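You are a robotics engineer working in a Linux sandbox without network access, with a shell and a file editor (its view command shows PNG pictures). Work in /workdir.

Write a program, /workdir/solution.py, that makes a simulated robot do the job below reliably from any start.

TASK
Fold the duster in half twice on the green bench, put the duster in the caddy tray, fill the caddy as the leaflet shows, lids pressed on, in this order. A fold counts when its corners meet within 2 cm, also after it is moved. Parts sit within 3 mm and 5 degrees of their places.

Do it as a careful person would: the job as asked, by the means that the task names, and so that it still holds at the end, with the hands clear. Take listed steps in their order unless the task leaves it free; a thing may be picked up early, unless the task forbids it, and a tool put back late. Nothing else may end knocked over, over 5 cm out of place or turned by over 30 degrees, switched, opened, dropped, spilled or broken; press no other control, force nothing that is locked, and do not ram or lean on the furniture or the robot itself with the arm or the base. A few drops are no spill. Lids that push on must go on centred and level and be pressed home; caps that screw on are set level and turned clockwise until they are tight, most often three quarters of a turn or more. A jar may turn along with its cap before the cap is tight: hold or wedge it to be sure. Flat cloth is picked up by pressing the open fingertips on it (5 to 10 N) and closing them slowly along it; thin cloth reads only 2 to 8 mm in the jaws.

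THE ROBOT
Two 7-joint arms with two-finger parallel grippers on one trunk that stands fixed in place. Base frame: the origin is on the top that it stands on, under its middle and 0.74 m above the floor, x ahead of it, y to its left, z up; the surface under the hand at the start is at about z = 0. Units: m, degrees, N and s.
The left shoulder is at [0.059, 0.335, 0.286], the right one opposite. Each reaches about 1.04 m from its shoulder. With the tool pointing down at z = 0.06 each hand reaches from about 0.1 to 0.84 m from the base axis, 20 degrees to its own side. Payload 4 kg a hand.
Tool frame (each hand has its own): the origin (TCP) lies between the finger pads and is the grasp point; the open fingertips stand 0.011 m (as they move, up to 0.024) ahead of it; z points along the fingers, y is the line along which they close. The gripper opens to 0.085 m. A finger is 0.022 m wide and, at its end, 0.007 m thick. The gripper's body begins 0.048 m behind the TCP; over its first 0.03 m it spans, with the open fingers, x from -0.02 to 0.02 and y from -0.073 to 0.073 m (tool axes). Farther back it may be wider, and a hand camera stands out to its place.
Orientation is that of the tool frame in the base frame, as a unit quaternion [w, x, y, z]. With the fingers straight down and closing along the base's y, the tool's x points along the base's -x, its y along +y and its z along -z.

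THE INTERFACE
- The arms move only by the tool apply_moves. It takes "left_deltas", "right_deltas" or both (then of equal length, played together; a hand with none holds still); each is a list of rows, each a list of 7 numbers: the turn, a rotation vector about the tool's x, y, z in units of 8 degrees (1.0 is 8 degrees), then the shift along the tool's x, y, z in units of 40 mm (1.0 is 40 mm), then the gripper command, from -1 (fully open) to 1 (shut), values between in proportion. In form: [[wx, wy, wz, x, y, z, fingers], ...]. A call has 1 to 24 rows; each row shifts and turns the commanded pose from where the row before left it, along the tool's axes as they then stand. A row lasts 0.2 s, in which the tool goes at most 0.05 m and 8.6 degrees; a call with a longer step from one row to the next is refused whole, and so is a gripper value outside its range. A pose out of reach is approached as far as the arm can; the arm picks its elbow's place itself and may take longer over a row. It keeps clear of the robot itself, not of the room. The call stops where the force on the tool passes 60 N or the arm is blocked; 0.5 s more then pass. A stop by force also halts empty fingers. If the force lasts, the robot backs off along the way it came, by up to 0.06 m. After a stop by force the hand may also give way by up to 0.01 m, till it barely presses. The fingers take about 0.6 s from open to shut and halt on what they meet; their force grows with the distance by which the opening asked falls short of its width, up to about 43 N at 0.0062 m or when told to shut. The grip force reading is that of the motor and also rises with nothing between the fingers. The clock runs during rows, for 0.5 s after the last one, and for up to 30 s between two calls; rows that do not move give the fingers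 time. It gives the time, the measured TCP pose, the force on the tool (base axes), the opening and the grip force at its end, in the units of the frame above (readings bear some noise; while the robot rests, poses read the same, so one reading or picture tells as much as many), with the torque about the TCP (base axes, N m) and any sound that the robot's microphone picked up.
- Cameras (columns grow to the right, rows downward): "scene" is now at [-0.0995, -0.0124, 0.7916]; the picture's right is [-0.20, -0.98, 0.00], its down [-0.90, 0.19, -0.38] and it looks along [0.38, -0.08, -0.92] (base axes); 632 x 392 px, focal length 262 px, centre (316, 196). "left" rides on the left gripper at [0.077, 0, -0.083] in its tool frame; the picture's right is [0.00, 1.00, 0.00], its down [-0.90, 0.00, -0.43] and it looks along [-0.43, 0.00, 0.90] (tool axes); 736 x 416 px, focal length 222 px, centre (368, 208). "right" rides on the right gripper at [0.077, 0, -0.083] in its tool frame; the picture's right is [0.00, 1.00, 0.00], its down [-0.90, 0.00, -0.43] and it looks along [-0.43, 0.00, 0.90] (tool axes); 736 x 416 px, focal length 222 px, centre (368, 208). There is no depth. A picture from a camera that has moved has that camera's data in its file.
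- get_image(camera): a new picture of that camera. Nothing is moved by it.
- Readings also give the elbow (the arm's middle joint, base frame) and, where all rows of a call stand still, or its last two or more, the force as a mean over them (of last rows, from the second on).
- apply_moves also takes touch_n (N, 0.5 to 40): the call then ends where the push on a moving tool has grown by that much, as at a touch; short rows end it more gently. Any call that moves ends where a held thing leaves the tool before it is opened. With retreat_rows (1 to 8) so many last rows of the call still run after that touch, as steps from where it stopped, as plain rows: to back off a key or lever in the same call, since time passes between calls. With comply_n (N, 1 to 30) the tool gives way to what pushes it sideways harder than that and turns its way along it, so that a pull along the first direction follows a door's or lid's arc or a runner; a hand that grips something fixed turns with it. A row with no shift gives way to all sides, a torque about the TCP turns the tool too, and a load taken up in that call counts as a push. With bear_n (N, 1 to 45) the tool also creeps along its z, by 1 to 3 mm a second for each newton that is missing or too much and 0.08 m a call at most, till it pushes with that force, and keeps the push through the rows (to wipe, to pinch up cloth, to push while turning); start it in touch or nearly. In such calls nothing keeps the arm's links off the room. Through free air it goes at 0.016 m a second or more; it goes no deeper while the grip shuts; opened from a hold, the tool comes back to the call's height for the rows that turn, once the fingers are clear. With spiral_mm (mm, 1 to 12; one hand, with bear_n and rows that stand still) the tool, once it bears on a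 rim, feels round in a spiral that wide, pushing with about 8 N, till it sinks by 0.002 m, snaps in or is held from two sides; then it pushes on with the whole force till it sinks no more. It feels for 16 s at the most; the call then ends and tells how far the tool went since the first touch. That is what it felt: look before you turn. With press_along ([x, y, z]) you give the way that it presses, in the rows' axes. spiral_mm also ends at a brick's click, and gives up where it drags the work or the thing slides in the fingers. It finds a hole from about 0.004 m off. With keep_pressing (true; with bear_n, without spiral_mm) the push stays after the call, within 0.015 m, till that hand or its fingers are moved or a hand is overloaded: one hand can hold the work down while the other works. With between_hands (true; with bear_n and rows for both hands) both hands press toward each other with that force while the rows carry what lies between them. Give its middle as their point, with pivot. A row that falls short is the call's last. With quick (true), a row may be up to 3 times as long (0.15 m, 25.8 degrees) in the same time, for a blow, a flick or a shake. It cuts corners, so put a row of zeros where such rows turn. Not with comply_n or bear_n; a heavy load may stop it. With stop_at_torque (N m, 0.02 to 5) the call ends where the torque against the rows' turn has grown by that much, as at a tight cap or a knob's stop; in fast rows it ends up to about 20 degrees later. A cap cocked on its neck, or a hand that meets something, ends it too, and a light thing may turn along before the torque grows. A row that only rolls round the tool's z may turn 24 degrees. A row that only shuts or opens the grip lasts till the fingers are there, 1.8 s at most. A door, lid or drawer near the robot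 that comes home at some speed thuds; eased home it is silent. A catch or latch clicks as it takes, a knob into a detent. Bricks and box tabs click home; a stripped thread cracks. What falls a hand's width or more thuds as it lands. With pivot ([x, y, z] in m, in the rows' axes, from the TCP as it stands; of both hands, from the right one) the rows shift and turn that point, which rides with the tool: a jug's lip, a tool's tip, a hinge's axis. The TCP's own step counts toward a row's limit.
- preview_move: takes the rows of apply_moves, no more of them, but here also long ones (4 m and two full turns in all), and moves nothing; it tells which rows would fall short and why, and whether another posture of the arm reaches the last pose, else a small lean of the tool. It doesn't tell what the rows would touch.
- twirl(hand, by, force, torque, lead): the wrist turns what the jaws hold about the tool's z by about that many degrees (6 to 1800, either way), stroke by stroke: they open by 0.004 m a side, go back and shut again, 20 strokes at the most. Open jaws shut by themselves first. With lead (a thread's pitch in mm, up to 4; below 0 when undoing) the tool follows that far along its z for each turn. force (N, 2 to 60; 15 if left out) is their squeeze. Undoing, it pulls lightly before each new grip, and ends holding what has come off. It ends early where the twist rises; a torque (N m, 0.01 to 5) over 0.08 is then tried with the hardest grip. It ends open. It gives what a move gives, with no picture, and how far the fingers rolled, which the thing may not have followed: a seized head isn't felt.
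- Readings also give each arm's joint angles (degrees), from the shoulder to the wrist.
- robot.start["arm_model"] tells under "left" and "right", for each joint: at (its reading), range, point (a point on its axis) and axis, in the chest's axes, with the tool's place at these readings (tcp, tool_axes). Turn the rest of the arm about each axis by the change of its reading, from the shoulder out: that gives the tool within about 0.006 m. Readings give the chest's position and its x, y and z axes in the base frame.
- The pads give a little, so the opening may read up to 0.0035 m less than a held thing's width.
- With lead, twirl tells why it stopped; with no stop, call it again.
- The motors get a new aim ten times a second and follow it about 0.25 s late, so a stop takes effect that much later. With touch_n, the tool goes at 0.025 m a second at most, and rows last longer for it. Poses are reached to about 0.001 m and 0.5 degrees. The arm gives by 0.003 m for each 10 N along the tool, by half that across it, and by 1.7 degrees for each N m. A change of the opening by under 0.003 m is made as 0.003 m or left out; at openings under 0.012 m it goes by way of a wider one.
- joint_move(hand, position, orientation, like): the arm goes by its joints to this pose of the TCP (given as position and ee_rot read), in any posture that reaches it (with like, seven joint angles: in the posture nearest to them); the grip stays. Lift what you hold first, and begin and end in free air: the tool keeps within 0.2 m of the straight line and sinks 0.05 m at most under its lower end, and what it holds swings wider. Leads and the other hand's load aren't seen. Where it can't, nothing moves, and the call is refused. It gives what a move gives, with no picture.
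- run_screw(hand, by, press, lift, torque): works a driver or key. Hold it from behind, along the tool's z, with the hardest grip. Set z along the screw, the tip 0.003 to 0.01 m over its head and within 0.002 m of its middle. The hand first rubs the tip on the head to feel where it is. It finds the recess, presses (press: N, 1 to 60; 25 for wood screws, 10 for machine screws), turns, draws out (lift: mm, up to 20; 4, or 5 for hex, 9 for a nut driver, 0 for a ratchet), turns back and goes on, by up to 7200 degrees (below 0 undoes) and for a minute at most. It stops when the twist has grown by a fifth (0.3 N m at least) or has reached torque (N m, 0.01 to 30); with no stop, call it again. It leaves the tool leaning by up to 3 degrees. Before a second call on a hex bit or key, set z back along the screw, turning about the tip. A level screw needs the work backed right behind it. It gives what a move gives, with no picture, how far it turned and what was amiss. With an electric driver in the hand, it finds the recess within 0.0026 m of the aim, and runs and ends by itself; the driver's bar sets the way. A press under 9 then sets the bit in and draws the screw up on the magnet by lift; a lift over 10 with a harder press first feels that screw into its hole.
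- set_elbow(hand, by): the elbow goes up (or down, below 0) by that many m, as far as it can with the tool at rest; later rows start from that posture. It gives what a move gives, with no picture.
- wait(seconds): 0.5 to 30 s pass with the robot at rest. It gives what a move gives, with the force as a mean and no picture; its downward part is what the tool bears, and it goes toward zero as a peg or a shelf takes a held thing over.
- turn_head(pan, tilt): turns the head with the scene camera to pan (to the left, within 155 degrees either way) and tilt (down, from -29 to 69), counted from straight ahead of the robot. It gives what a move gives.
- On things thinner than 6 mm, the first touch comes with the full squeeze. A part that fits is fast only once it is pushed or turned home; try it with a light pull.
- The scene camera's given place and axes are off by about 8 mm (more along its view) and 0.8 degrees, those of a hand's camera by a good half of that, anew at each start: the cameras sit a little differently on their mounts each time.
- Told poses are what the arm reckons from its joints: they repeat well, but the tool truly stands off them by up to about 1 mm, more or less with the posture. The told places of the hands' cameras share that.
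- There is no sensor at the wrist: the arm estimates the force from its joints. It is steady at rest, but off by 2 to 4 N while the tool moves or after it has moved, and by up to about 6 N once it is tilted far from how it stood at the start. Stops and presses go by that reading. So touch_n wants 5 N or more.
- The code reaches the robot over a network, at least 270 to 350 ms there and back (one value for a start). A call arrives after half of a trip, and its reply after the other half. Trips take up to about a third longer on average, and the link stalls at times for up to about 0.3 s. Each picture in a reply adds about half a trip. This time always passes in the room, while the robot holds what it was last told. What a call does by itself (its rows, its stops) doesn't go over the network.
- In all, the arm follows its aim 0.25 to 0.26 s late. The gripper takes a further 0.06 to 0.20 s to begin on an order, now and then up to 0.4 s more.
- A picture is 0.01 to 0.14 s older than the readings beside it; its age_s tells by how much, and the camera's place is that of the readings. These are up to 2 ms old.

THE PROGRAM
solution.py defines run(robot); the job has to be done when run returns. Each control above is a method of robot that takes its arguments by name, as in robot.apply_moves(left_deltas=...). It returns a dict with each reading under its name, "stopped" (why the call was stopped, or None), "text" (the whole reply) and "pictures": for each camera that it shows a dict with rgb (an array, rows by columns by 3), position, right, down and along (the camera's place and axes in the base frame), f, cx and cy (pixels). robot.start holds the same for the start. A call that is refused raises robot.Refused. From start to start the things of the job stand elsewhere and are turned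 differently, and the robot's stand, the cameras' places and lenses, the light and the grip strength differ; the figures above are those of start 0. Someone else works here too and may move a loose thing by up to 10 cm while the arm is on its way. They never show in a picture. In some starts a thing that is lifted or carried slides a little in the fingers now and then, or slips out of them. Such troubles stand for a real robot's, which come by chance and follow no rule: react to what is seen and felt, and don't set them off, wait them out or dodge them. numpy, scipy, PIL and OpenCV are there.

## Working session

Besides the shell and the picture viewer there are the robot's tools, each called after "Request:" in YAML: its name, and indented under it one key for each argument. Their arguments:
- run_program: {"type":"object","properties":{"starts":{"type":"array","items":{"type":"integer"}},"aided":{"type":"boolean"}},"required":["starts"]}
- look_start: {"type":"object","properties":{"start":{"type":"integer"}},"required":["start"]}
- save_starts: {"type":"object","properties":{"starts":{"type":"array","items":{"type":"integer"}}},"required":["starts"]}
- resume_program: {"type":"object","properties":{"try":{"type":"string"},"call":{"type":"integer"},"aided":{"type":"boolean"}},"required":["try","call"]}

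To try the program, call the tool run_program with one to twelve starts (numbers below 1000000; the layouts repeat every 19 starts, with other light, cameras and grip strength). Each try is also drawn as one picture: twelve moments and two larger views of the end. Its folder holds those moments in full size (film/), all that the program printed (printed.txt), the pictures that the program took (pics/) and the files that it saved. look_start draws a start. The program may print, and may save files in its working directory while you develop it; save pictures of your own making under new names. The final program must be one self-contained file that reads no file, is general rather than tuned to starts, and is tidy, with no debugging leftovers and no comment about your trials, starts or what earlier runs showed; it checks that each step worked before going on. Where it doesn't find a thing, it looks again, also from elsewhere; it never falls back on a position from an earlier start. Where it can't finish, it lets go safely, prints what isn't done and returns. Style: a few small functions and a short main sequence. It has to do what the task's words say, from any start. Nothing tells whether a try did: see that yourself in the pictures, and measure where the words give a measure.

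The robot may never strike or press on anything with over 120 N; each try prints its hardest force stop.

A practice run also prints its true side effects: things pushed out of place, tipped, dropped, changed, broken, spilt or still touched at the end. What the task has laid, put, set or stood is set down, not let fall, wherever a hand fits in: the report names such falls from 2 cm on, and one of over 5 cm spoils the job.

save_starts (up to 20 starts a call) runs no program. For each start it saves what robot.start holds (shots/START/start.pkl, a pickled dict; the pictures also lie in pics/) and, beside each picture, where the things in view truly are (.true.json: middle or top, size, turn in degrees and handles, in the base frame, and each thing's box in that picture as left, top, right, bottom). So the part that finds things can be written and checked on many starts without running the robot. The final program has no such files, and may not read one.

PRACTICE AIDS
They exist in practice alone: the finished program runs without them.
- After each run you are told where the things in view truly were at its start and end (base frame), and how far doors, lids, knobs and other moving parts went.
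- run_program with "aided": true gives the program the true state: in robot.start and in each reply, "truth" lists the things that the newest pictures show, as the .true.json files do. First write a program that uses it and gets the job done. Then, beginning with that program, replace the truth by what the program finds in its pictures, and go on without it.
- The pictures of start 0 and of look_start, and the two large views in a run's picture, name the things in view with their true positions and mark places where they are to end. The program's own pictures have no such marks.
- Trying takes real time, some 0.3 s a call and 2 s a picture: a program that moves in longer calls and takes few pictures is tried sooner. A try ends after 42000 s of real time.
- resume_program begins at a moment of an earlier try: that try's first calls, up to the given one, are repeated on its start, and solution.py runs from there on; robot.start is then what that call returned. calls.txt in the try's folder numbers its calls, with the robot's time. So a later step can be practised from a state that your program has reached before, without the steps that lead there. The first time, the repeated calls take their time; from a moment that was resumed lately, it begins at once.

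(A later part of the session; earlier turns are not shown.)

Request:
run_program:
  starts: [247,253,255,260,262,256,252,228,234,236,241,243]
  aided: true

```text
start 247: the program ran to its end; ended at 404 s after 172 calls; force stops 0; side effects: none; picture: runs/105_start247/film.png
truly, at the start (base frame, m): duster middle [0.365, 0.42, 0.017], its own corners [[0.29, 0.347, 0.012], [0.268, 0.432, 0.014], [0.429, 0.43, 0.001], [0.409, 0.327, 0.001]], 25% lying open; green bench top [0.375, -0.085, 0.0], turned 90.0 degrees; caddy tray top [0.415, -0.028, 0.018], turned 90.0 degrees; small oil bottle middle [0.147, -0.386, 0.015], turned -90.0 degrees; small cleaner bottle middle [0.269, -0.431, 0.015], turned 180.0 degrees; small cream bottle middle [0.278, -0.203, 0.053], turned 119.0 degrees; polish tin middle [0.195, 0.052, 0.022], turned -177.0 degrees; polish tin middle [0.272, -0.048, 0.026], turned 83.0 degrees; shine brush middle [0.187, -0.301, 0.023], turned 127.0 degrees; polish knob middle [0.357, -0.447, 0.014], turned -37.0 degrees; polish lid middle [0.466, -0.357, 0.017], turned 21.0 degrees; polish lid middle [0.201, -0.122, 0.016], turned -10.0 degrees; care caddy middle [0.415, -0.107, 0.026], turned -90.0 degrees; caddy board middle [0.365, -0.155, 0.006], turned -90.0 degrees; caddy leaflet middle [0.664, -0.065, 0.133], turned -93.0 degrees
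truly, at the end (base frame, m): duster middle [0.416, -0.022, 0.021], its own corners [[0.35, 0.052, 0.024], [0.357, 0.056, 0.019], [0.349, 0.054, 0.02], [0.348, 0.051, 0.024]], 27% lying open; green bench top [0.375, -0.085, 0.0], turned 90.0 degrees; caddy tray top [0.415, -0.028, 0.018], turned 90.0 degrees; small oil bottle middle [0.147, -0.386, 0.015], turned -90.0 degrees; small cleaner bottle middle [0.269, -0.431, 0.015], turned 180.0 degrees; small cream bottle middle [0.278, -0.203, 0.053], turned 119.0 degrees; polish tin middle [0.195, 0.052, 0.022], turned -177.0 degrees; polish tin middle [0.272, -0.048, 0.026], turned 83.0 degrees; shine brush middle [0.187, -0.301, 0.023], turned 127.0 degrees; polish knob middle [0.357, -0.447, 0.014], turned -37.0 degrees; polish lid middle [0.466, -0.357, 0.017], turned 21.0 degrees; polish lid middle [0.201, -0.122, 0.016], turned -10.0 degrees; care caddy middle [0.415, -0.107, 0.026], turned -90.0 degrees; caddy board middle [0.365, -0.155, 0.006], turned -90.0 degrees; caddy leaflet middle [0.664, -0.065, 0.133], turned -93.0 degrees
truly, parts that move: brown mailer right inner wall turns from 90 (shut) to 0 (open) degrees: 0 at the start, 0 to 0 on the way, 0 at the end; brown mailer right lid wing turns from 90 (shut) to 0 (open) degrees: 0 at the start, 0 to 0 on the way, 0 at the end; brown mailer right wall top turns from 90 (shut) to 0 (open) degrees: 0 at the start, 0 to 0 on the way, 0 at the end
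The duster lies folded in the tray and the caddy is filled.

start 253: the program ran to its end; ended at 423 s after 177 calls; force stops 0; side effects: none; picture: runs/105_start253/film.png
truly, at the start (base frame, m): duster middle [0.351, 0.312, 0.018], its own corners [[0.27, 0.253, 0.003], [0.262, 0.338, 0.017], [0.457, 0.339, 0.001], [0.426, 0.236, 0.001]], 25% lying open; green bench top [0.375, -0.185, 0.0], turned 90.0 degrees; caddy tray top [0.415, -0.128, 0.018], turned 90.0 degrees; small oil bottle middle [0.218, -0.531, 0.015], turned 0.0 degrees; small cleaner bottle middle [0.213, -0.439, 0.053], turned -131.0 degrees; small cream bottle middle [0.378, -0.417, 0.053], turned -77.0 degrees; polish tin middle [0.216, -0.031, 0.026], turned -172.0 degrees; polish tin middle [0.275, -0.105, 0.026], turned -167.0 degrees; shine brush middle [0.443, -0.52, 0.014], turned 6.0 degrees; polish knob middle [0.312, -0.48, 0.035], turned 154.0 degrees; polish lid middle [0.24, -0.338, 0.017], turned 67.0 degrees; polish lid middle [0.2, -0.24, 0.015], turned 103.0 degrees; care caddy middle [0.415, -0.207, 0.026], turned -90.0 degrees; caddy board middle [0.365, -0.255, 0.006], turned -90.0 degrees; caddy leaflet middle [0.652, -0.183, 0.133], turned -89.0 degrees
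truly, at the end (base frame, m): duster middle [0.41, -0.12, 0.021], its own corners [[0.347, -0.047, 0.024], [0.351, -0.042, 0.019], [0.34, -0.045, 0.02], [0.34, -0.048, 0.022]], 27% lying open; green bench top [0.375, -0.185, 0.0], turned 90.0 degrees; caddy tray top [0.415, -0.128, 0.018], turned 90.0 degrees; small oil bottle middle [0.218, -0.531, 0.015], turned 0.0 degrees; small cleaner bottle middle [0.213, -0.439, 0.053], turned -131.0 degrees; small cream bottle middle [0.378, -0.417, 0.053], turned -77.0 degrees; polish tin middle [0.216, -0.031, 0.026], turned -172.0 degrees; polish tin middle [0.275, -0.105, 0.026], turned -167.0 degrees; shine brush middle [0.443, -0.52, 0.014], turned 6.0 degrees; polish knob middle [0.312, -0.48, 0.035], turned 154.0 degrees; polish lid middle [0.24, -0.338, 0.017], turned 67.0 degrees; polish lid middle [0.2, -0.24, 0.015], turned 103.0 degrees; care caddy middle [0.415, -0.207, 0.026], turned -90.0 degrees; caddy board middle [0.365, -0.255, 0.006], turned -90.0 degrees; caddy leaflet middle [0.652, -0.183, 0.133], turned -89.0 degrees
truly, parts that move: brown mailer right inner wall turns from 90 (shut) to 0 (open) degrees: 0 at the start, 0 to 0 on the way, 0 at the end; brown mailer right wall top turns from 90 (shut) to 0 (open) degrees: 0 at the start, 0 to 0 on the way, 0 at the end; brown mailer right lid wing turns from 90 (shut) to 0 (open) degrees: 0 at the start, 0 to 0 on the way, 0 at the end
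The duster lies folded in the tray and the caddy is filled.

start 255: the program ran to its end; ended at 396 s after 162 calls; force stops 0; side effects: none; picture: runs/105_start255/film.png
truly, at the start (base frame, m): duster middle [0.329, 0.331, 0.017], its own corners [[0.239, 0.271, 0.006], [0.24, 0.351, 0.009], [0.41, 0.35, 0.001], [0.349, 0.234, 0.001]], 25% lying open; green bench top [0.375, -0.185, 0.0], turned 90.0 degrees; caddy tray top [0.415, -0.128, 0.018], turned 90.0 degrees; small oil bottle middle [0.452, -0.418, 0.053], turned -179.0 degrees; small cleaner bottle middle [0.504, -0.44, 0.053], turned -78.0 degrees; small cream bottle middle [0.315, -0.532, 0.015], turned -176.0 degrees; polish tin middle [0.256, -0.041, 0.026], turned -117.0 degrees; polish tin middle [0.25, -0.145, 0.026], turned -90.0 degrees; shine brush middle [0.165, -0.433, 0.014], turned 77.0 degrees; polish knob middle [0.373, -0.43, 0.035], turned 89.0 degrees; polish lid middle [0.221, -0.317, 0.017], turned -162.0 degrees; polish lid middle [0.214, -0.237, 0.017], turned 175.0 degrees; care caddy middle [0.415, -0.207, 0.026], turned -90.0 degrees
truly, at the end (base frame, m): duster middle [0.414, -0.12, 0.021], its own corners [[0.349, -0.046, 0.024], [0.358, -0.042, 0.019], [0.347, -0.043, 0.02], [0.345, -0.047, 0.022]], 27% lying open; green bench top [0.375, -0.185, 0.0], turned 90.0 degrees; caddy tray top [0.415, -0.128, 0.018], turned 90.0 degrees; small oil bottle middle [0.452, -0.418, 0.053], turned -179.0 degrees; small cleaner bottle middle [0.504, -0.44, 0.053], turned -78.0 degrees; small cream bottle middle [0.315, -0.532, 0.015], turned -176.0 degrees; polish tin middle [0.256, -0.041, 0.026], turned -117.0 degrees; polish tin middle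 [0.25, -0.145, 0.026], turned -90.0 degrees; shine brush middle [0.165, -0.433, 0.014], turned 77.0 degrees; polish knob middle [0.373, -0.43, 0.035], turned 89.0 degrees; polish lid middle [0.221, -0.317, 0.017], turned -162.0 degrees; polish lid middle [0.214, -0.237, 0.017], turned 175.0 degrees; care caddy middle [0.415, -0.207, 0.026], turned -90.0 degrees; caddy board middle [0.365, -0.255, 0.006], turned -90.0 degrees; caddy leaflet middle [0.675, -0.188, 0.133], turned -90.0 degrees
truly, parts that move: brown mailer right inner wall turns from 90 (shut) to 0 (open) degrees: 0 at the start, 0 to 0 on the way, 0 at the end; brown mailer right wall top turns from 90 (shut) to 0 (open) degrees: 0 at the start, 0 to 0 on the way, 0 at the end; brown mailer right lid wing turns from 90 (shut) to 0 (open) degrees: 0 at the start, 0 to 0 on the way, 0 at the end
The duster lies folded in the tray and the caddy is filled.

start 260: the program ran to its end; ended at 423 s after 177 calls; force stops 0; side effects: none; picture: runs/105_start260/film.png
truly, at the start (base frame, m): duster middle [0.453, 0.41, 0.02], its own corners [[0.364, 0.356, 0.011], [0.371, 0.443, 0.003], [0.518, 0.391, 0.001], [0.481, 0.316, 0.001]], 21% lying open; green bench top [0.375, -0.085, 0.0], turned 90.0 degrees; caddy tray top [0.415, -0.028, 0.018], turned 90.0 degrees; small oil bottle middle [0.475, -0.372, 0.053], turned 134.0 degrees; small cleaner bottle middle [0.365, -0.335, 0.053], turned 68.0 degrees; small cream bottle middle [0.164, -0.337, 0.015], turned 89.0 degrees; polish tin middle [0.271, 0.028, 0.026], turned -87.0 degrees; polish tin middle [0.195, 0.014, 0.022], turned -17.0 degrees; shine brush middle [0.276, -0.332, 0.028], turned 4.0 degrees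; polish knob middle [0.318, -0.459, 0.014], turned 170.0 degrees; polish lid middle [0.25, -0.217, 0.017], turned 90.0 degrees; polish lid middle [0.215, -0.116, 0.017], turned -87.0 degrees; care caddy middle [0.415, -0.107, 0.026], turned -90.0 degrees; caddy board middle [0.365, -0.155, 0.006], turned -90.0 degrees; caddy leaflet middle [0.65, -0.174, 0.133], turned -89.0 degrees
truly, at the end (base frame, m): duster middle [0.557, 0.258, 0.004], its own corners [[0.481, 0.312, 0.002], [0.468, 0.299, 0.001], [0.453, 0.235, 0.001], [0.454, 0.234, 0.007]], 30% lying open; green bench top [0.375, -0.085, 0.0], turned 90.0 degrees; caddy tray top [0.415, -0.028, 0.018], turned 90.0 degrees; small cream bottle middle [0.164, -0.337, 0.015], turned 89.0 degrees; polish tin middle [0.271, 0.028, 0.026], turned -87.0 degrees; polish tin middle [0.195, 0.014, 0.022], turned -17.0 degrees; shine brush middle [0.276, -0.332, 0.028], turned 4.0 degrees; polish lid middle [0.25, -0.217, 0.017], turned 90.0 degrees; polish lid middle [0.215, -0.116, 0.017], turned -87.0 degrees; leather coin purse middle [0.405, 0.596, 0.008], turned -4.0 degrees; balm tin middle [0.275, 0.596, 0.008], turned -85.0 degrees; care caddy middle [0.415, -0.107, 0.026], turned -90.0 degrees
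truly, parts that move: brown mailer right inner wall turns from 90 (shut) to 0 (open) degrees: 0 at the start, 0 to 0 on the way, 0 at the end; brown mailer right outer wall turns from 90 (shut) to 0 (open) degrees: -0 at the start, -0 to -0 on the way, -0 at the end; brown mailer right wall top turns from 90 (shut) to 0 (open) degrees: 0 at the start, 0 to 0 on the way, 0 at the end
duster: the fingers closed on nothing; trying again

start 262: the program ran to its end; ended at 431 s after 190 calls; force stops 0; side effects: none; picture: runs/105_start262/film.png
truly, at the start (base frame, m): duster middle [0.378, 0.254, 0.018], its own corners [[0.296, 0.187, 0.016], [0.28, 0.258, 0.017], [0.452, 0.273, 0.001], [0.41, 0.158, 0.001]], 23% lying open; green bench top [0.375, -0.185, 0.0], turned 90.0 degrees; caddy tray top [0.415, -0.128, 0.018], turned 90.0 degrees; small oil bottle middle [0.379, -0.531, 0.015], turned 0.0 degrees; small cleaner bottle middle [0.29, -0.478, 0.053], turned 20.0 degrees; small cream bottle middle [0.436, -0.457, 0.053], turned -20.0 degrees; polish tin middle [0.234, -0.023, 0.026], turned 66.0 degrees; polish tin middle [0.25, -0.145, 0.026], turned -90.0 degrees; polish lid middle [0.192, -0.311, 0.013], turned -6.0 degrees; polish lid middle [0.25, -0.218, 0.017], turned -4.0 degrees; care caddy middle [0.415, -0.207, 0.026], turned -90.0 degrees; caddy board middle [0.365, -0.255, 0.006], turned -90.0 degrees; caddy leaflet middle [0.654, -0.172, 0.133], turned -89.0 degrees
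truly, at the end (base frame, m): duster middle [0.412, -0.126, 0.021], its own corners [[0.342, -0.056, 0.025], [0.346, -0.055, 0.019], [0.34, -0.055, 0.023], [0.34, -0.058, 0.024]], 27% lying open; green bench top [0.375, -0.185, 0.0], turned 90.0 degrees; caddy tray top [0.415, -0.128, 0.018], turned 90.0 degrees; small oil bottle middle [0.379, -0.531, 0.015], turned 0.0 degrees; small cleaner bottle middle [0.29, -0.478, 0.053], turned 20.0 degrees; small cream bottle middle [0.436, -0.457, 0.053], turned -20.0 degrees; polish tin middle [0.234, -0.023, 0.026], turned 66.0 degrees; polish tin middle [0.25, -0.145, 0.026], turned -90.0 degrees; shine brush middle [0.19, -0.52, 0.014], turned 147.0 degrees; polish knob middle [0.138, -0.385, 0.014], turned -101.0 degrees; polish lid middle [0.192, -0.311, 0.013], turned -6.0 degrees; polish lid middle [0.25, -0.218, 0.017], turned -4.0 degrees; care caddy middle [0.415, -0.207, 0.026], turned -90.0 degrees; caddy board middle [0.365, -0.255, 0.006], turned -90.0 degrees; caddy leaflet middle [0.654, -0.172, 0.133], turned -89.0 degrees
truly, parts that move: brown mailer right inner wall turns from 90 (shut) to 0 (open) degrees: 0 at the start, 0 to 0 on the way, 0 at the end; brown mailer right wall top turns from 90 (shut) to 0 (open) degrees: 0 at the start, 0 to 0 on the way, 0 at the end; brown mailer right front ear turns from 90 (shut) to 0 (open) degrees: -0 at the start, -0 to -0 on the way, -0 at the end
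The duster lies folded in the tray and the caddy is filled.

start 256: the program ran to its end; ended at 444 s after 194 calls; force stops 0; side effects: none; picture: runs/105_start256/film.png
truly, at the start (base frame, m): duster middle [0.386, 0.368, 0.02], its own corners [[0.314, 0.285, 0.023], [0.292, 0.362, 0.003], [0.452, 0.376, 0.001], [0.446, 0.29, 0.001]], 22% lying open; green bench top [0.325, -0.135, 0.0], turned 90.0 degrees; caddy tray top [0.365, -0.078, 0.018], turned 90.0 degrees; small oil bottle middle [0.375, -0.395, 0.053], turned -90.0 degrees; small cleaner bottle middle [0.304, -0.398, 0.053], turned 67.0 degrees; small cream bottle middle [0.252, -0.502, 0.015], turned 0.0 degrees; polish tin middle [0.163, 0.011, 0.026], turned -155.0 degrees; polish tin middle [0.192, -0.105, 0.026], turned 150.0 degrees; polish knob middle [0.451, -0.387, 0.035], turned 124.0 degrees; polish lid middle [0.2, -0.267, 0.017], turned 90.0 degrees; polish lid middle [0.2, -0.181, 0.017], turned 90.0 degrees; care caddy middle [0.365, -0.157, 0.026], turned -90.0 degrees; caddy leaflet middle [0.613, -0.191, 0.133], turned -88.0 degrees; caddy board middle [0.315, -0.205, 0.006], turned -90.0 degrees
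truly, at the end (base frame, m): duster middle [0.363, -0.076, 0.021], its own corners [[0.294, -0.004, 0.023], [0.302, 0.001, 0.019], [0.292, -0.003, 0.021], [0.29, -0.005, 0.022]], 27% lying open; green bench top [0.325, -0.135, 0.0], turned 90.0 degrees; caddy tray top [0.365, -0.078, 0.018], turned 90.0 degrees; small oil bottle middle [0.375, -0.395, 0.053], turned -90.0 degrees; small cleaner bottle middle [0.304, -0.398, 0.053], turned 67.0 degrees; small cream bottle middle [0.252, -0.502, 0.015], turned 0.0 degrees; polish tin middle [0.163, 0.011, 0.026], turned -155.0 degrees; polish tin middle [0.192, -0.105, 0.026], turned 149.0 degrees; shine brush middle [0.139, -0.432, 0.024], turned -153.0 degrees; polish knob middle [0.451, -0.387, 0.035], turned 124.0 degrees; polish lid middle [0.2, -0.267, 0.017], turned 90.0 degrees; polish lid middle [0.2, -0.181, 0.017], turned 90.0 degrees; care caddy middle [0.365, -0.157, 0.026], turned -90.0 degrees; caddy board middle [0.315, -0.205, 0.006], turned -90.0 degrees; caddy leaflet middle [0.613, -0.191, 0.133], turned -88.0 degrees
truly, parts that move: brown mailer right inner wall turns from 90 (shut) to 0 (open) degrees: 0 at the start, 0 to 0 on the way, 0 at the end; brown mailer right wall top turns from 90 (shut) to 0 (open) degrees: 0 at the start, 0 to 0 on the way, 0 at the end
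The duster lies folded in the tray and the caddy is filled.

start 252: the program ran to its end; ended at 675 s after 331 calls; force stops 0; side effects: none; picture: runs/105_start252/film.png
truly, at the start (base frame, m): duster middle [0.403, 0.285, 0.016], its own corners [[0.307, 0.26, 0.001], [0.335, 0.347, 0.01], [0.473, 0.258, 0.001], [0.415, 0.185, 0.001]], 25% lying open; green bench top [0.375, -0.185, 0.0], turned 90.0 degrees; caddy tray top [0.415, -0.128, 0.018], turned 90.0 degrees; small oil bottle middle [0.269, -0.388, 0.053], turned 101.0 degrees; small cleaner bottle middle [0.571, -0.509, 0.015], turned -112.0 degrees; small cream bottle middle [0.47, -0.549, 0.015], turned -179.0 degrees; polish tin middle [0.208, -0.05, 0.026], turned -23.0 degrees; polish tin middle [0.192, -0.128, 0.021], turned -96.0 degrees; shine brush middle [0.194, -0.45, 0.025], turned 162.0 degrees; polish knob middle [0.315, -0.553, 0.014], turned -170.0 degrees; polish lid middle [0.228, -0.31, 0.017], turned 36.0 degrees; polish lid middle [0.25, -0.231, 0.017], turned 90.0 degrees; care caddy middle [0.415, -0.207, 0.026], turned -90.0 degrees; caddy board middle [0.365, -0.255, 0.006], turned -90.0 degrees; caddy leaflet middle [0.666, -0.244, 0.133], turned -91.0 degrees
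truly, at the end (base frame, m): duster middle [0.406, -0.123, 0.021], its own corners [[0.338, -0.053, 0.025], [0.34, -0.051, 0.019], [0.334, -0.053, 0.02], [0.333, -0.055, 0.023]], 27% lying open; green bench top [0.375, -0.185, 0.0], turned 90.0 degrees; caddy tray top [0.415, -0.128, 0.018], turned 90.0 degrees; small oil bottle middle [0.269, -0.388, 0.053], turned 101.0 degrees; small cleaner bottle middle [0.571, -0.509, 0.015], turned -112.0 degrees; small cream bottle middle [0.47, -0.549, 0.015], turned -179.0 degrees; polish tin middle [0.208, -0.05, 0.026], turned -23.0 degrees; polish tin middle [0.192, -0.128, 0.021], turned -96.0 degrees; shine brush middle [0.194, -0.45, 0.025], turned 162.0 degrees; polish knob middle [0.315, -0.553, 0.014], turned -170.0 degrees; polish lid middle [0.228, -0.31, 0.017], turned 36.0 degrees; polish lid middle [0.25, -0.231, 0.017], turned 90.0 degrees; care caddy middle [0.415, -0.207, 0.026], turned -90.0 degrees; caddy board middle [0.365, -0.255, 0.006], turned -90.0 degrees; caddy leaflet middle [0.666, -0.244, 0.133], turned -91.0 degrees
truly, parts that move: brown mailer right inner wall turns from 90 (shut) to 0 (open) degrees: 0 at the start, 0 to 0 on the way, 0 at the end; brown mailer right outer wall turns from 90 (shut) to 0 (open) degrees: -0 at the start, -0 to -0 on the way, -0 at the end; brown mailer right wall top turns from 90 (shut) to 0 (open) degrees: 0 at the start, 0 to 0 on the way, 0 at the end
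The duster lies folded in the tray and the caddy is filled.

start 228: the program ran to its end; ended at 429 s after 179 calls; force stops 0; side effects: none; picture: runs/105_start228/film.png
truly, at the start (base frame, m): duster middle [0.365, 0.42, 0.017], its own corners [[0.29, 0.347, 0.012], [0.268, 0.432, 0.014], [0.429, 0.43, 0.001], [0.409, 0.327, 0.001]], 25% lying open; green bench top [0.375, -0.085, 0.0], turned 90.0 degrees; caddy tray top [0.415, -0.028, 0.018], turned 90.0 degrees; small oil bottle middle [0.147, -0.386, 0.015], turned -90.0 degrees; small cleaner bottle middle [0.269, -0.431, 0.015], turned 180.0 degrees; small cream bottle middle [0.278, -0.203, 0.053], turned 119.0 degrees; polish tin middle [0.195, 0.052, 0.022], turned -177.0 degrees; polish tin middle [0.272, -0.048, 0.026], turned 83.0 degrees; shine brush middle [0.187, -0.301, 0.023], turned 127.0 degrees; polish knob middle [0.357, -0.447, 0.014], turned -37.0 degrees; polish lid middle [0.466, -0.357, 0.017], turned 21.0 degrees; polish lid middle [0.201, -0.122, 0.016], turned -10.0 degrees; care caddy middle [0.415, -0.107, 0.026], turned -90.0 degrees; caddy board middle [0.365, -0.155, 0.006], turned -90.0 degrees; caddy leaflet middle [0.664, -0.065, 0.133], turned -93.0 degrees
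truly, at the end (base frame, m): duster middle [0.459, 0.28, 0.006], its own corners [[0.351, 0.381, 0.009], [0.604, 0.322, 0.003], [0.607, 0.311, 0.001], [0.358, 0.372, 0.001]], 44% lying open; green bench top [0.375, -0.085, 0.0], turned 90.0 degrees; caddy tray top [0.415, -0.028, 0.018], turned 90.0 degrees; small oil bottle middle [0.147, -0.386, 0.015], turned -90.0 degrees; small cleaner bottle middle [0.269, -0.431, 0.015], turned 180.0 degrees; small cream bottle middle [0.278, -0.203, 0.053], turned 119.0 degrees; polish tin middle [0.195, 0.052, 0.022], turned -177.0 degrees; polish tin middle [0.272, -0.048, 0.026], turned 83.0 degrees; shine brush middle [0.187, -0.301, 0.023], turned 127.0 degrees; polish lid middle [0.201, -0.122, 0.016], turned -10.0 degrees; leather coin purse middle [0.405, 0.596, 0.008], turned -4.0 degrees; balm tin middle [0.275, 0.596, 0.008], turned -85.0 degrees; brown mailer right inner wall middle [0.277, 0.692, 0.002], turned to 0.0 degrees (shut 90.0, open 0.0); care caddy middle [0.415, -0.107, 0.026], turned -90.0 degrees; caddy board middle [0.365, -0.155, 0.006], turned -90.0 degrees; caddy leaflet middle [0.664, -0.065, 0.133], turned -93.0 degrees
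truly, parts that move: brown mailer right inner wall turns from 90 (shut) to 0 (open) degrees: 0 at the start, 0 to 0 on the way, 0 at the end; brown mailer right lid wing turns from 90 (shut) to 0 (open) degrees: 0 at the start, 0 to 0 on the way, 0 at the end; brown mailer right wall top turns from 90 (shut) to 0 (open) degrees: 0 at the start, 0 to 0 on the way, 0 at the end

start 234: the program ran to its end; ended at 384 s after 159 calls; force stops 0; side effects: none; picture: runs/105_start234/film.png
truly, at the start (base frame, m): duster middle [0.351, 0.312, 0.018], its own corners [[0.27, 0.253, 0.003], [0.262, 0.338, 0.017], [0.457, 0.339, 0.001], [0.426, 0.237, 0.001]], 25% lying open; green bench top [0.375, -0.185, 0.0], turned 90.0 degrees; caddy tray top [0.415, -0.128, 0.018], turned 90.0 degrees; small oil bottle middle [0.218, -0.531, 0.015], turned 0.0 degrees; small cleaner bottle middle [0.213, -0.439, 0.053], turned -131.0 degrees; small cream bottle middle [0.378, -0.417, 0.053], turned -77.0 degrees; polish tin middle [0.216, -0.031, 0.026], turned -171.0 degrees; polish tin middle [0.275, -0.105, 0.026], turned -167.0 degrees; shine brush middle [0.443, -0.52, 0.014], turned 6.0 degrees; polish knob middle [0.312, -0.48, 0.035], turned 154.0 degrees; polish lid middle [0.24, -0.338, 0.017], turned 67.0 degrees; polish lid middle [0.2, -0.24, 0.015], turned 103.0 degrees; care caddy middle [0.415, -0.207, 0.026], turned -90.0 degrees; caddy board middle [0.365, -0.255, 0.006], turned -90.0 degrees; caddy leaflet middle [0.652, -0.183, 0.133], turned -89.0 degrees
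truly, at the end (base frame, m): duster middle [0.409, -0.122, 0.021], its own corners [[0.341, -0.05, 0.025], [0.346, -0.047, 0.019], [0.343, -0.046, 0.021], [0.338, -0.052, 0.023]], 27% lying open; green bench top [0.375, -0.185, 0.0], turned 90.0 degrees; caddy tray top [0.415, -0.128, 0.018], turned 90.0 degrees; small oil bottle middle [0.218, -0.531, 0.015], turned 0.0 degrees; small cleaner bottle middle [0.213, -0.439, 0.053], turned -131.0 degrees; small cream bottle middle [0.378, -0.417, 0.053], turned -77.0 degrees; polish tin middle [0.216, -0.031, 0.026], turned -171.0 degrees; polish tin middle [0.275, -0.105, 0.026], turned -167.0 degrees; shine brush middle [0.443, -0.52, 0.014], turned 6.0 degrees; polish knob middle [0.312, -0.48, 0.035], turned 154.0 degrees; polish lid middle [0.24, -0.338, 0.017], turned 67.0 degrees; polish lid middle [0.2, -0.24, 0.015], turned 103.0 degrees; care caddy middle [0.415, -0.207, 0.026], turned -90.0 degrees; caddy board middle [0.365, -0.255, 0.006], turned -90.0 degrees; caddy leaflet middle [0.652, -0.183, 0.133], turned -89.0 degrees
truly, parts that move: brown mailer right inner wall turns from 90 (shut) to 0 (open) degrees: 0 at the start, 0 to 0 on the way, 0 at the end; brown mailer right wall top turns from 90 (shut) to 0 (open) degrees: 0 at the start, 0 to 0 on the way, 0 at the end; brown mailer right lid wing turns from 90 (shut) to 0 (open) degrees: 0 at the start, 0 to 0 on the way, 0 at the end
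The duster lies folded in the tray and the caddy is filled.

start 236: the program ran to its end; ended at 399 s after 161 calls; force stops 0; side effects: none; picture: runs/105_start236/film.png
truly, at the start (base frame, m): duster middle [0.329, 0.331, 0.017], its own corners [[0.239, 0.271, 0.006], [0.24, 0.351, 0.009], [0.41, 0.35, 0.001], [0.349, 0.234, 0.001]], 25% lying open; green bench top [0.375, -0.185, 0.0], turned 90.0 degrees; caddy tray top [0.415, -0.128, 0.018], turned 90.0 degrees; small oil bottle middle [0.452, -0.418, 0.053], turned -179.0 degrees; small cleaner bottle middle [0.504, -0.44, 0.053], turned -78.0 degrees; small cream bottle middle [0.315, -0.532, 0.015], turned -176.0 degrees; polish tin middle [0.256, -0.041, 0.026], turned -117.0 degrees; polish tin middle [0.25, -0.145, 0.026], turned -90.0 degrees; polish knob middle [0.373, -0.43, 0.035], turned 89.0 degrees; polish lid middle [0.221, -0.317, 0.017], turned -162.0 degrees; polish lid middle [0.214, -0.237, 0.017], turned 175.0 degrees; care caddy middle [0.415, -0.207, 0.026], turned -90.0 degrees; caddy board middle [0.365, -0.255, 0.006], turned -90.0 degrees; caddy leaflet middle [0.675, -0.188, 0.133], turned -90.0 degrees
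truly, at the end (base frame, m): duster middle [0.413, -0.12, 0.021], its own corners [[0.349, -0.045, 0.024], [0.356, -0.042, 0.019], [0.347, -0.042, 0.019], [0.346, -0.046, 0.022]], 27% lying open; green bench top [0.375, -0.185, 0.0], turned 90.0 degrees; caddy tray top [0.415, -0.128, 0.018], turned 90.0 degrees; small oil bottle middle [0.452, -0.418, 0.053], turned -179.0 degrees; small cleaner bottle middle [0.504, -0.44, 0.053], turned -78.0 degrees; small cream bottle middle [0.315, -0.532, 0.015], turned -176.0 degrees; polish tin middle [0.256, -0.041, 0.026], turned -117.0 degrees; polish tin middle [0.25, -0.145, 0.026], turned -90.0 degrees; shine brush middle [0.165, -0.433, 0.014], turned 77.0 degrees; polish knob middle [0.373, -0.43, 0.035], turned 89.0 degrees; polish lid middle [0.221, -0.317, 0.017], turned -162.0 degrees; polish lid middle [0.214, -0.237, 0.017], turned 175.0 degrees; care caddy middle [0.415, -0.207, 0.026], turned -90.0 degrees; caddy board middle [0.365, -0.255, 0.006], turned -90.0 degrees; caddy leaflet middle [0.675, -0.188, 0.133], turned -90.0 degrees
truly, parts that move: brown mailer right inner wall turns from 90 (shut) to 0 (open) degrees: 0 at the start, 0 to 0 on the way, 0 at the end; brown mailer right outer wall turns from 90 (shut) to 0 (open) degrees: -0 at the start, -0 to -0 on the way, -0 at the end; brown mailer right wall top turns from 90 (shut) to 0 (open) degrees: 0 at the start, 0 to 0 on the way, 0 at the end
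The duster lies folded in the tray and the caddy is filled.

start 241: the program ran to its end; ended at 414 s after 177 calls; force stops 0; side effects: none; picture: runs/105_start241/film.png
truly, at the start (base frame, m): duster middle [0.453, 0.41, 0.02], its own corners [[0.364, 0.356, 0.011], [0.371, 0.443, 0.003], [0.518, 0.391, 0.001], [0.481, 0.317, 0.001]], 21% lying open; green bench top [0.375, -0.085, 0.0], turned 90.0 degrees; caddy tray top [0.415, -0.028, 0.018], turned 90.0 degrees; small oil bottle middle [0.475, -0.372, 0.053], turned 134.0 degrees; small cleaner bottle middle [0.365, -0.335, 0.053], turned 68.0 degrees; small cream bottle middle [0.164, -0.337, 0.015], turned 89.0 degrees; polish tin middle [0.271, 0.028, 0.026], turned -87.0 degrees; polish tin middle [0.195, 0.014, 0.022], turned -17.0 degrees; shine brush middle [0.276, -0.332, 0.028], turned 4.0 degrees; polish knob middle [0.318, -0.459, 0.014], turned 170.0 degrees; polish lid middle [0.25, -0.217, 0.017], turned 90.0 degrees; polish lid middle [0.215, -0.116, 0.017], turned -87.0 degrees; caddy leaflet middle [0.65, -0.174, 0.133], turned -89.0 degrees; care caddy middle [0.415, -0.107, 0.026], turned -90.0 degrees; caddy board middle [0.365, -0.155, 0.006], turned -90.0 degrees; leather coin purse middle [0.405, 0.596, 0.008], turned -4.0 degrees
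truly, at the end (base frame, m): duster middle [0.467, 0.331, 0.007], its own corners [[0.317, 0.222, 0.005], [0.474, 0.381, 0.001], [0.615, 0.4, 0.015], [0.575, 0.206, 0.001]], 58% lying open; green bench top [0.375, -0.085, 0.0], turned 90.0 degrees; caddy tray top [0.415, -0.028, 0.018], turned 90.0 degrees; small cleaner bottle middle [0.365, -0.335, 0.053], turned 68.0 degrees; small cream bottle middle [0.164, -0.337, 0.015], turned 89.0 degrees; polish tin middle [0.271, 0.028, 0.026], turned -87.0 degrees; polish tin middle [0.195, 0.014, 0.022], turned -17.0 degrees; shine brush middle [0.276, -0.332, 0.028], turned 4.0 degrees; polish lid middle [0.25, -0.217, 0.017], turned 90.0 degrees; polish lid middle [0.215, -0.116, 0.017], turned -87.0 degrees; leather coin purse middle [0.405, 0.596, 0.008], turned -4.0 degrees; balm tin middle [0.275, 0.596, 0.008], turned -85.0 degrees; brown mailer right inner wall middle [0.277, 0.692, 0.002], turned to 0.0 degrees (shut 90.0, open 0.0); care caddy middle [0.415, -0.107, 0.026], turned -90.0 degrees; caddy board middle [0.365, -0.155, 0.006], turned -90.0 degrees
truly, parts that move: brown mailer right inner wall turns from 90 (shut) to 0 (open) degrees: 0 at the start, 0 to 0 on the way, 0 at the end; brown mailer right outer wall turns from 90 (shut) to 0 (open) degrees: -0 at the start, -0 to -0 on the way, -0 at the end; brown mailer right wall top turns from 90 (shut) to 0 (open) degrees: 0 at the start, 0 to 0 on the way, 0 at the end

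start 243: the program ran to its end; ended at 424 s after 189 calls; force stops 0; side effects: none; picture: runs/105_start243/film.png
truly, at the start (base frame, m): duster middle [0.378, 0.254, 0.018], its own corners [[0.296, 0.187, 0.016], [0.28, 0.258, 0.017], [0.452, 0.273, 0.001], [0.41, 0.158, 0.001]], 23% lying open; green bench top [0.375, -0.185, 0.0], turned 90.0 degrees; caddy tray top [0.415, -0.128, 0.018], turned 90.0 degrees; small oil bottle middle [0.379, -0.531, 0.015], turned 0.0 degrees; small cleaner bottle middle [0.29, -0.478, 0.053], turned 20.0 degrees; small cream bottle middle [0.436, -0.457, 0.053], turned -20.0 degrees; polish tin middle [0.234, -0.023, 0.026], turned 66.0 degrees; polish tin middle [0.25, -0.145, 0.026], turned -90.0 degrees; shine brush middle [0.19, -0.52, 0.014], turned 147.0 degrees; polish lid middle [0.192, -0.311, 0.013], turned -6.0 degrees; polish lid middle [0.25, -0.218, 0.017], turned -4.0 degrees; care caddy middle [0.415, -0.207, 0.026], turned -90.0 degrees; caddy board middle [0.365, -0.255, 0.006], turned -90.0 degrees; caddy leaflet middle [0.654, -0.172, 0.133], turned -89.0 degrees
truly, at the end (base frame, m): duster middle [0.409, -0.117, 0.021], its own corners [[0.343, -0.043, 0.025], [0.347, -0.041, 0.019], [0.341, -0.042, 0.022], [0.342, -0.045, 0.023]], 26% lying open; green bench top [0.375, -0.185, 0.0], turned 90.0 degrees; caddy tray top [0.415, -0.128, 0.018], turned 90.0 degrees; small oil bottle middle [0.379, -0.531, 0.015], turned 0.0 degrees; small cleaner bottle middle [0.29, -0.478, 0.053], turned 20.0 degrees; small cream bottle middle [0.436, -0.457, 0.053], turned -20.0 degrees; polish tin middle [0.234, -0.023, 0.026], turned 66.0 degrees; polish tin middle [0.25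, -0.145, 0.026], turned -90.0 degrees; shine brush middle [0.19, -0.52, 0.014], turned 147.0 degrees; polish knob middle [0.138, -0.385, 0.014], turned -101.0 degrees; polish lid middle [0.192, -0.311, 0.013], turned -6.0 degrees; polish lid middle [0.25, -0.218, 0.017], turned -4.0 degrees; care caddy middle [0.415, -0.207, 0.026], turned -90.0 degrees; caddy board middle [0.365, -0.255, 0.006], turned -90.0 degrees; caddy leaflet middle [0.654, -0.172, 0.133], turned -89.0 degrees
truly, parts that move: brown mailer right inner wall turns from 90 (shut) to 0 (open) degrees: 0 at the start, 0 to 0 on the way, 0 at the end; brown mailer right wall top turns from 90 (shut) to 0 (open) degrees: 0 at the start, 0 to 0 on the way, 0 at the end; brown mailer right lid wing turns from 90 (shut) to 0 (open) degrees: 0 at the start, 0 to 0 on the way, 0 at the end
The duster lies folded in the tray and the caddy is filled.
```

```bash
cd /workdir; bash dev/pp.sh 105 '#|hung|VIEW.*L [4N]' | sed 's/t [0-9]* L/L/' | cut -c1-135 | grep -v '^   GAP'
```

```text
== 228 off=3 sk0.2 
 up 118 [597,63] u [-138,137,140,-135] v [4,-2,1,3] z [3,3,1,1]
 lifted 123 [39,63] u [-95,116,130,-93] v [37,12,8,34] z [3,2,3,1]
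ung 126 [0.0039, 0.006] [[-16,37,53],[22,15,37],[27,7,20],[11,25,50]]
137 L None [358,321] [174,176,143,131] w 23 hem 27 open 0.28 GAP 49 [[41,27,1],[23,6,1],[0,0,1],[33,18,4]]
157 L None [318,489] [173,171,145,131] w 22 hem 25 open 0.28 GAP 50 [[49,11,1],[22,-1,1],[0,0,1],[37,6,4]]
== 234 off=-3 sk1.1 
 up 120 [605,31] u [-139,134,136,-136] v [1,-5,-5,-1] z [3,3,1,1]
 lifted 125 [43,31] u [-98,98,98,-96] v [30,21,24,26] z [3,3,1,1]
ung 128 [0.0043, 0.0031] [[-18,29,53],[-1,22,50],[-3,24,48],[-12,19,46]]
139 L 4 [365,314] [148,150,144,151] w 2 hem 6 open 0.26 GAP 12 [[-6,2,5],[4,-3,1],[0,0,2],[-5,-1,3]]
159 L 4 [414,82] [153,152,147,148] w 3 hem 9 open 0.27 GAP 10 [[-2,-4,25],[3,-1,19],[0,0,21],[-5,-6,23]]
== 236 lo=46,zz=6 sk0.2 
 up 122 [456,53] u [-137,136,139,-137] v [1,-5,-4,1] z [3,3,1,1]
 lifted 127 [40,53] u [-114,113,117,-113] v [19,13,16,18] z [3,3,1,1]
ung 130 [0.004, 0.0047] [[-10,17,36],[10,11,35],[10,13,29],[-3,13,30]]
141 L 4 [357,311] [148,153,147,149] w 1 hem 8 open 0.27 GAP 13 [[1,0,5],[12,-3,1],[0,0,1],[-1,-3,4]]
161 L 4 [415,85] [153,156,148,148] w 2 hem 10 open 0.27 GAP 11 [[2,-3,24],[9,0,19],[0,0,19],[-1,-4,22]]
== 241 off=0 sk-0.6 
 up 116 [609,36] u [-134,137,137,-136] v [3,-5,-2,2] z [2,3,1,1]
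 lifted 121 [40,36] u [-96,96,100,-109] v [31,25,28,24] z [2,3,1,1]
ung 124 [0.004, 0.0036] [[-16,34,58],[6,19,45],[6,22,38],[-4,20,35]]
135 L None [363,317] [167,164,143,151] w 17 hem 23 open 0.29 GAP 35 [[26,18,1],[10,-1,1],[0,0,2],[-4,1,4]]
155 L None [559,373] [162,163,144,145] w 2 hem 24 open 0.28 GAP 34 [[14,27,1],[9,4,1],[0,0,1],[0,-4,5]]
== 243 ro=45,up=15,off=3 sk0.8 
 up 151 [604,60] u [-145,139,141,-142] v [8,7,8,6] z [3,4,1,1]
 lifted 156 [60,60] u [-112,112,116,-109] v [31,28,29,29] z [3,4,1,1]
ung 159 [0.006, 0.004] [[-16,33,50],[2,28,50],[-5,29,45],[-6,27,47]]
170 L 4 [347,317] [151,151,146,151] w 1 hem 4 open 0.26 GAP 11 [[1,5,7],[9,1,1],[0,0,4],[2,1,5]]
189 L 4 [410,87] [152,154,149,149] w 1 hem 8 open 0.26 GAP 8 [[2,-1,25],[6,1,19],[0,0,22],[1,-3,23]]
== 247 up=16,zz=9,off=3 sk1.6 
 up 134 [603,36] u [-136,129,133,-133] v [1,-1,1,0] z [3,3,1,1]
 lifted 139 [52,36] u [-97,98,101,-96] v [29,23,26,28] z [3,3,1,1]
ung 142 [0.0052, 0.0032] [[-11,25,47],[8,22,49],[9,22,42],[-6,21,42]]
153 L 4 [363,314] [150,155,146,150] w 2 hem 7 open 0.26 GAP 13 [[1,3,6],[11,0,1],[0,0,1],[-1,-1,6]]
172 L 4 [418,82] [153,155,149,148] w 1 hem 10 open 0.27 GAP 11 [[1,-2,24],[8,2,19],[0,0,20],[-1,-3,24]]
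== 252 ro=45,up=15,zz=4 sk0.1 
 up 293 [604,56] u [-144,142,140,-142] v [12,4,4,11] z [3,11,7,1]
 lifted 298 [40,56] u [-130,130,128,-129] v [22,15,15,19] z [3,12,8,1]
ung 301 [0.004, 0.0036] [[-16,26,35],[7,20,34],[6,18,36],[-10,20,31]]
312 L 4 [343,314] [150,154,147,151] w 1 hem 5 open 0.26 GAP 12 [[-1,6,4],[9,1,1],[0,0,2],[-2,3,3]]
331 L 4 [409,82] [148,156,150,150] w 1 hem 10 open 0.27 GAP 9 [[4,0,25],[6,2,19],[0,0,20],[-1,-2,23]]
== 253 up=16,zz=9,off=-3 sk0.1 
 up 138 [595,31] u [-135,136,137,-135] v [0,-6,-4,-2] z [3,3,1,1]
 lifted 143 [51,31] u [-113,116,118,-114] v [15,10,12,13] z [2,3,1,1]
ung 146 [0.0051, 0.0031] [[-2,10,36],[28,10,39],[17,13,31],[2,13,31]]
157 L 4 [359,309] [147,154,146,148] w 1 hem 7 open 0.27 GAP 14 [[3,2,7],[14,1,1],[0,0,1],[0,-1,3]]
177 L 4 [413,85] [154,157,149,151] w 2 hem 10 open 0.27 GAP 13 [[7,-2,24],[11,3,19],[0,0,20],[0,-3,22]]
== 255 up=16,zz=9 sk0.8 
 up 123 [605,31] u [-136,131,134,-136] v [0,-9,-7,-1] z [3,3,1,1]
 lifted 128 [40,31] u [-114,100,108,-115] v [16,13,15,13] z [3,3,1,1]
ung 131 [0.004, 0.0031] [[-19,16,39],[-4,10,40],[-4,10,30],[-12,12,33]]
142 L 4 [358,311] [151,155,145,149] w 2 hem 6 open 0.26 GAP 15 [[4,5,4],[15,1,1],[0,0,1],[1,-1,3]]
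162 L 4 [416,84] [154,158,149,149] w 1 hem 10 open 0.27 GAP 14 [[2,-3,24],[11,1,19],[0,0,20],[-2,-4,22]]
== 256 lo=46,zz=6,off=-3 sk0.1 
 up 154 [461,36] u [-137,136,138,-138] v [4,-3,-3,3] z [3,3,1,1]
 lifted 159 [64,36] u [-114,115,118,-115] v [22,15,16,21] z [3,3,1,1]
ung 162 [0.006, 0.0036] [[-9,19,33],[14,17,33],[13,16,28],[-9,17,28]]
173 L 4 [335,312] [148,154,148,148] w 2 hem 7 open 0.26 GAP 18 [[1,4,4],[16,2,1],[0,0,1],[-2,2,3]]
194 L 4 [365,81] [152,157,148,146] w 1 hem 9 open 0.27 GAP 14 [[2,-1,23],[10,4,19],[0,0,21],[-2,-2,22]]
== 260 lo=46,zz=6,off=3 sk-0.7 
 up 121 [456,31] u [-138,144,144,-141] v [-1,-10,-6,-2] z [3,3,1,1]
 lifted 126 [99,31] u [-119,131,134,-133] v [15,-1,2,5] z [2,3,1,1]
ung 129 [0.0099, 0.0031] [[-14,19,34],[18,6,20],[48,-49,1],[-3,-38,1]]
140 L None [346,309] [174,176,138,174] w 27 hem 40 open 0.31 2-159 0-136 3-13
160 L None [560,367] open 0.31 3-119 1-199 0-134 2h3
LE the fingers closed on nothing
[ 1129] VIEW 160 L None [560,367] open 0.31 3-119 1-199 0-134 2h3
== 262 ro=45,up=15,off=-3 sk-1.5 
 up 152 [596,32] u [-141,141,141,-139] v [13,2,6,11] z [3,4,1,2]
 lifted 157 [48,32] u [-114,112,113,-112] v [33,25,29,29] z [3,4,1,1]
ung 160 [0.0048, 0.0032] [[-12,33,50],[8,21,46],[1,27,44],[-2,24,45]]
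171 L 4 [350,319] [154,153,144,151] w 1 hem 7 open 0.26 GAP 13 [[4,8,4],[8,-4,1],[0,0,4],[2,2,4]]
190 L 4 [416,78] [148,153,150,147] w 2 hem 9 open 0.27 GAP 8 [[2,-1,25],[6,0,19],[0,0,23],[0,-3,24]]
```

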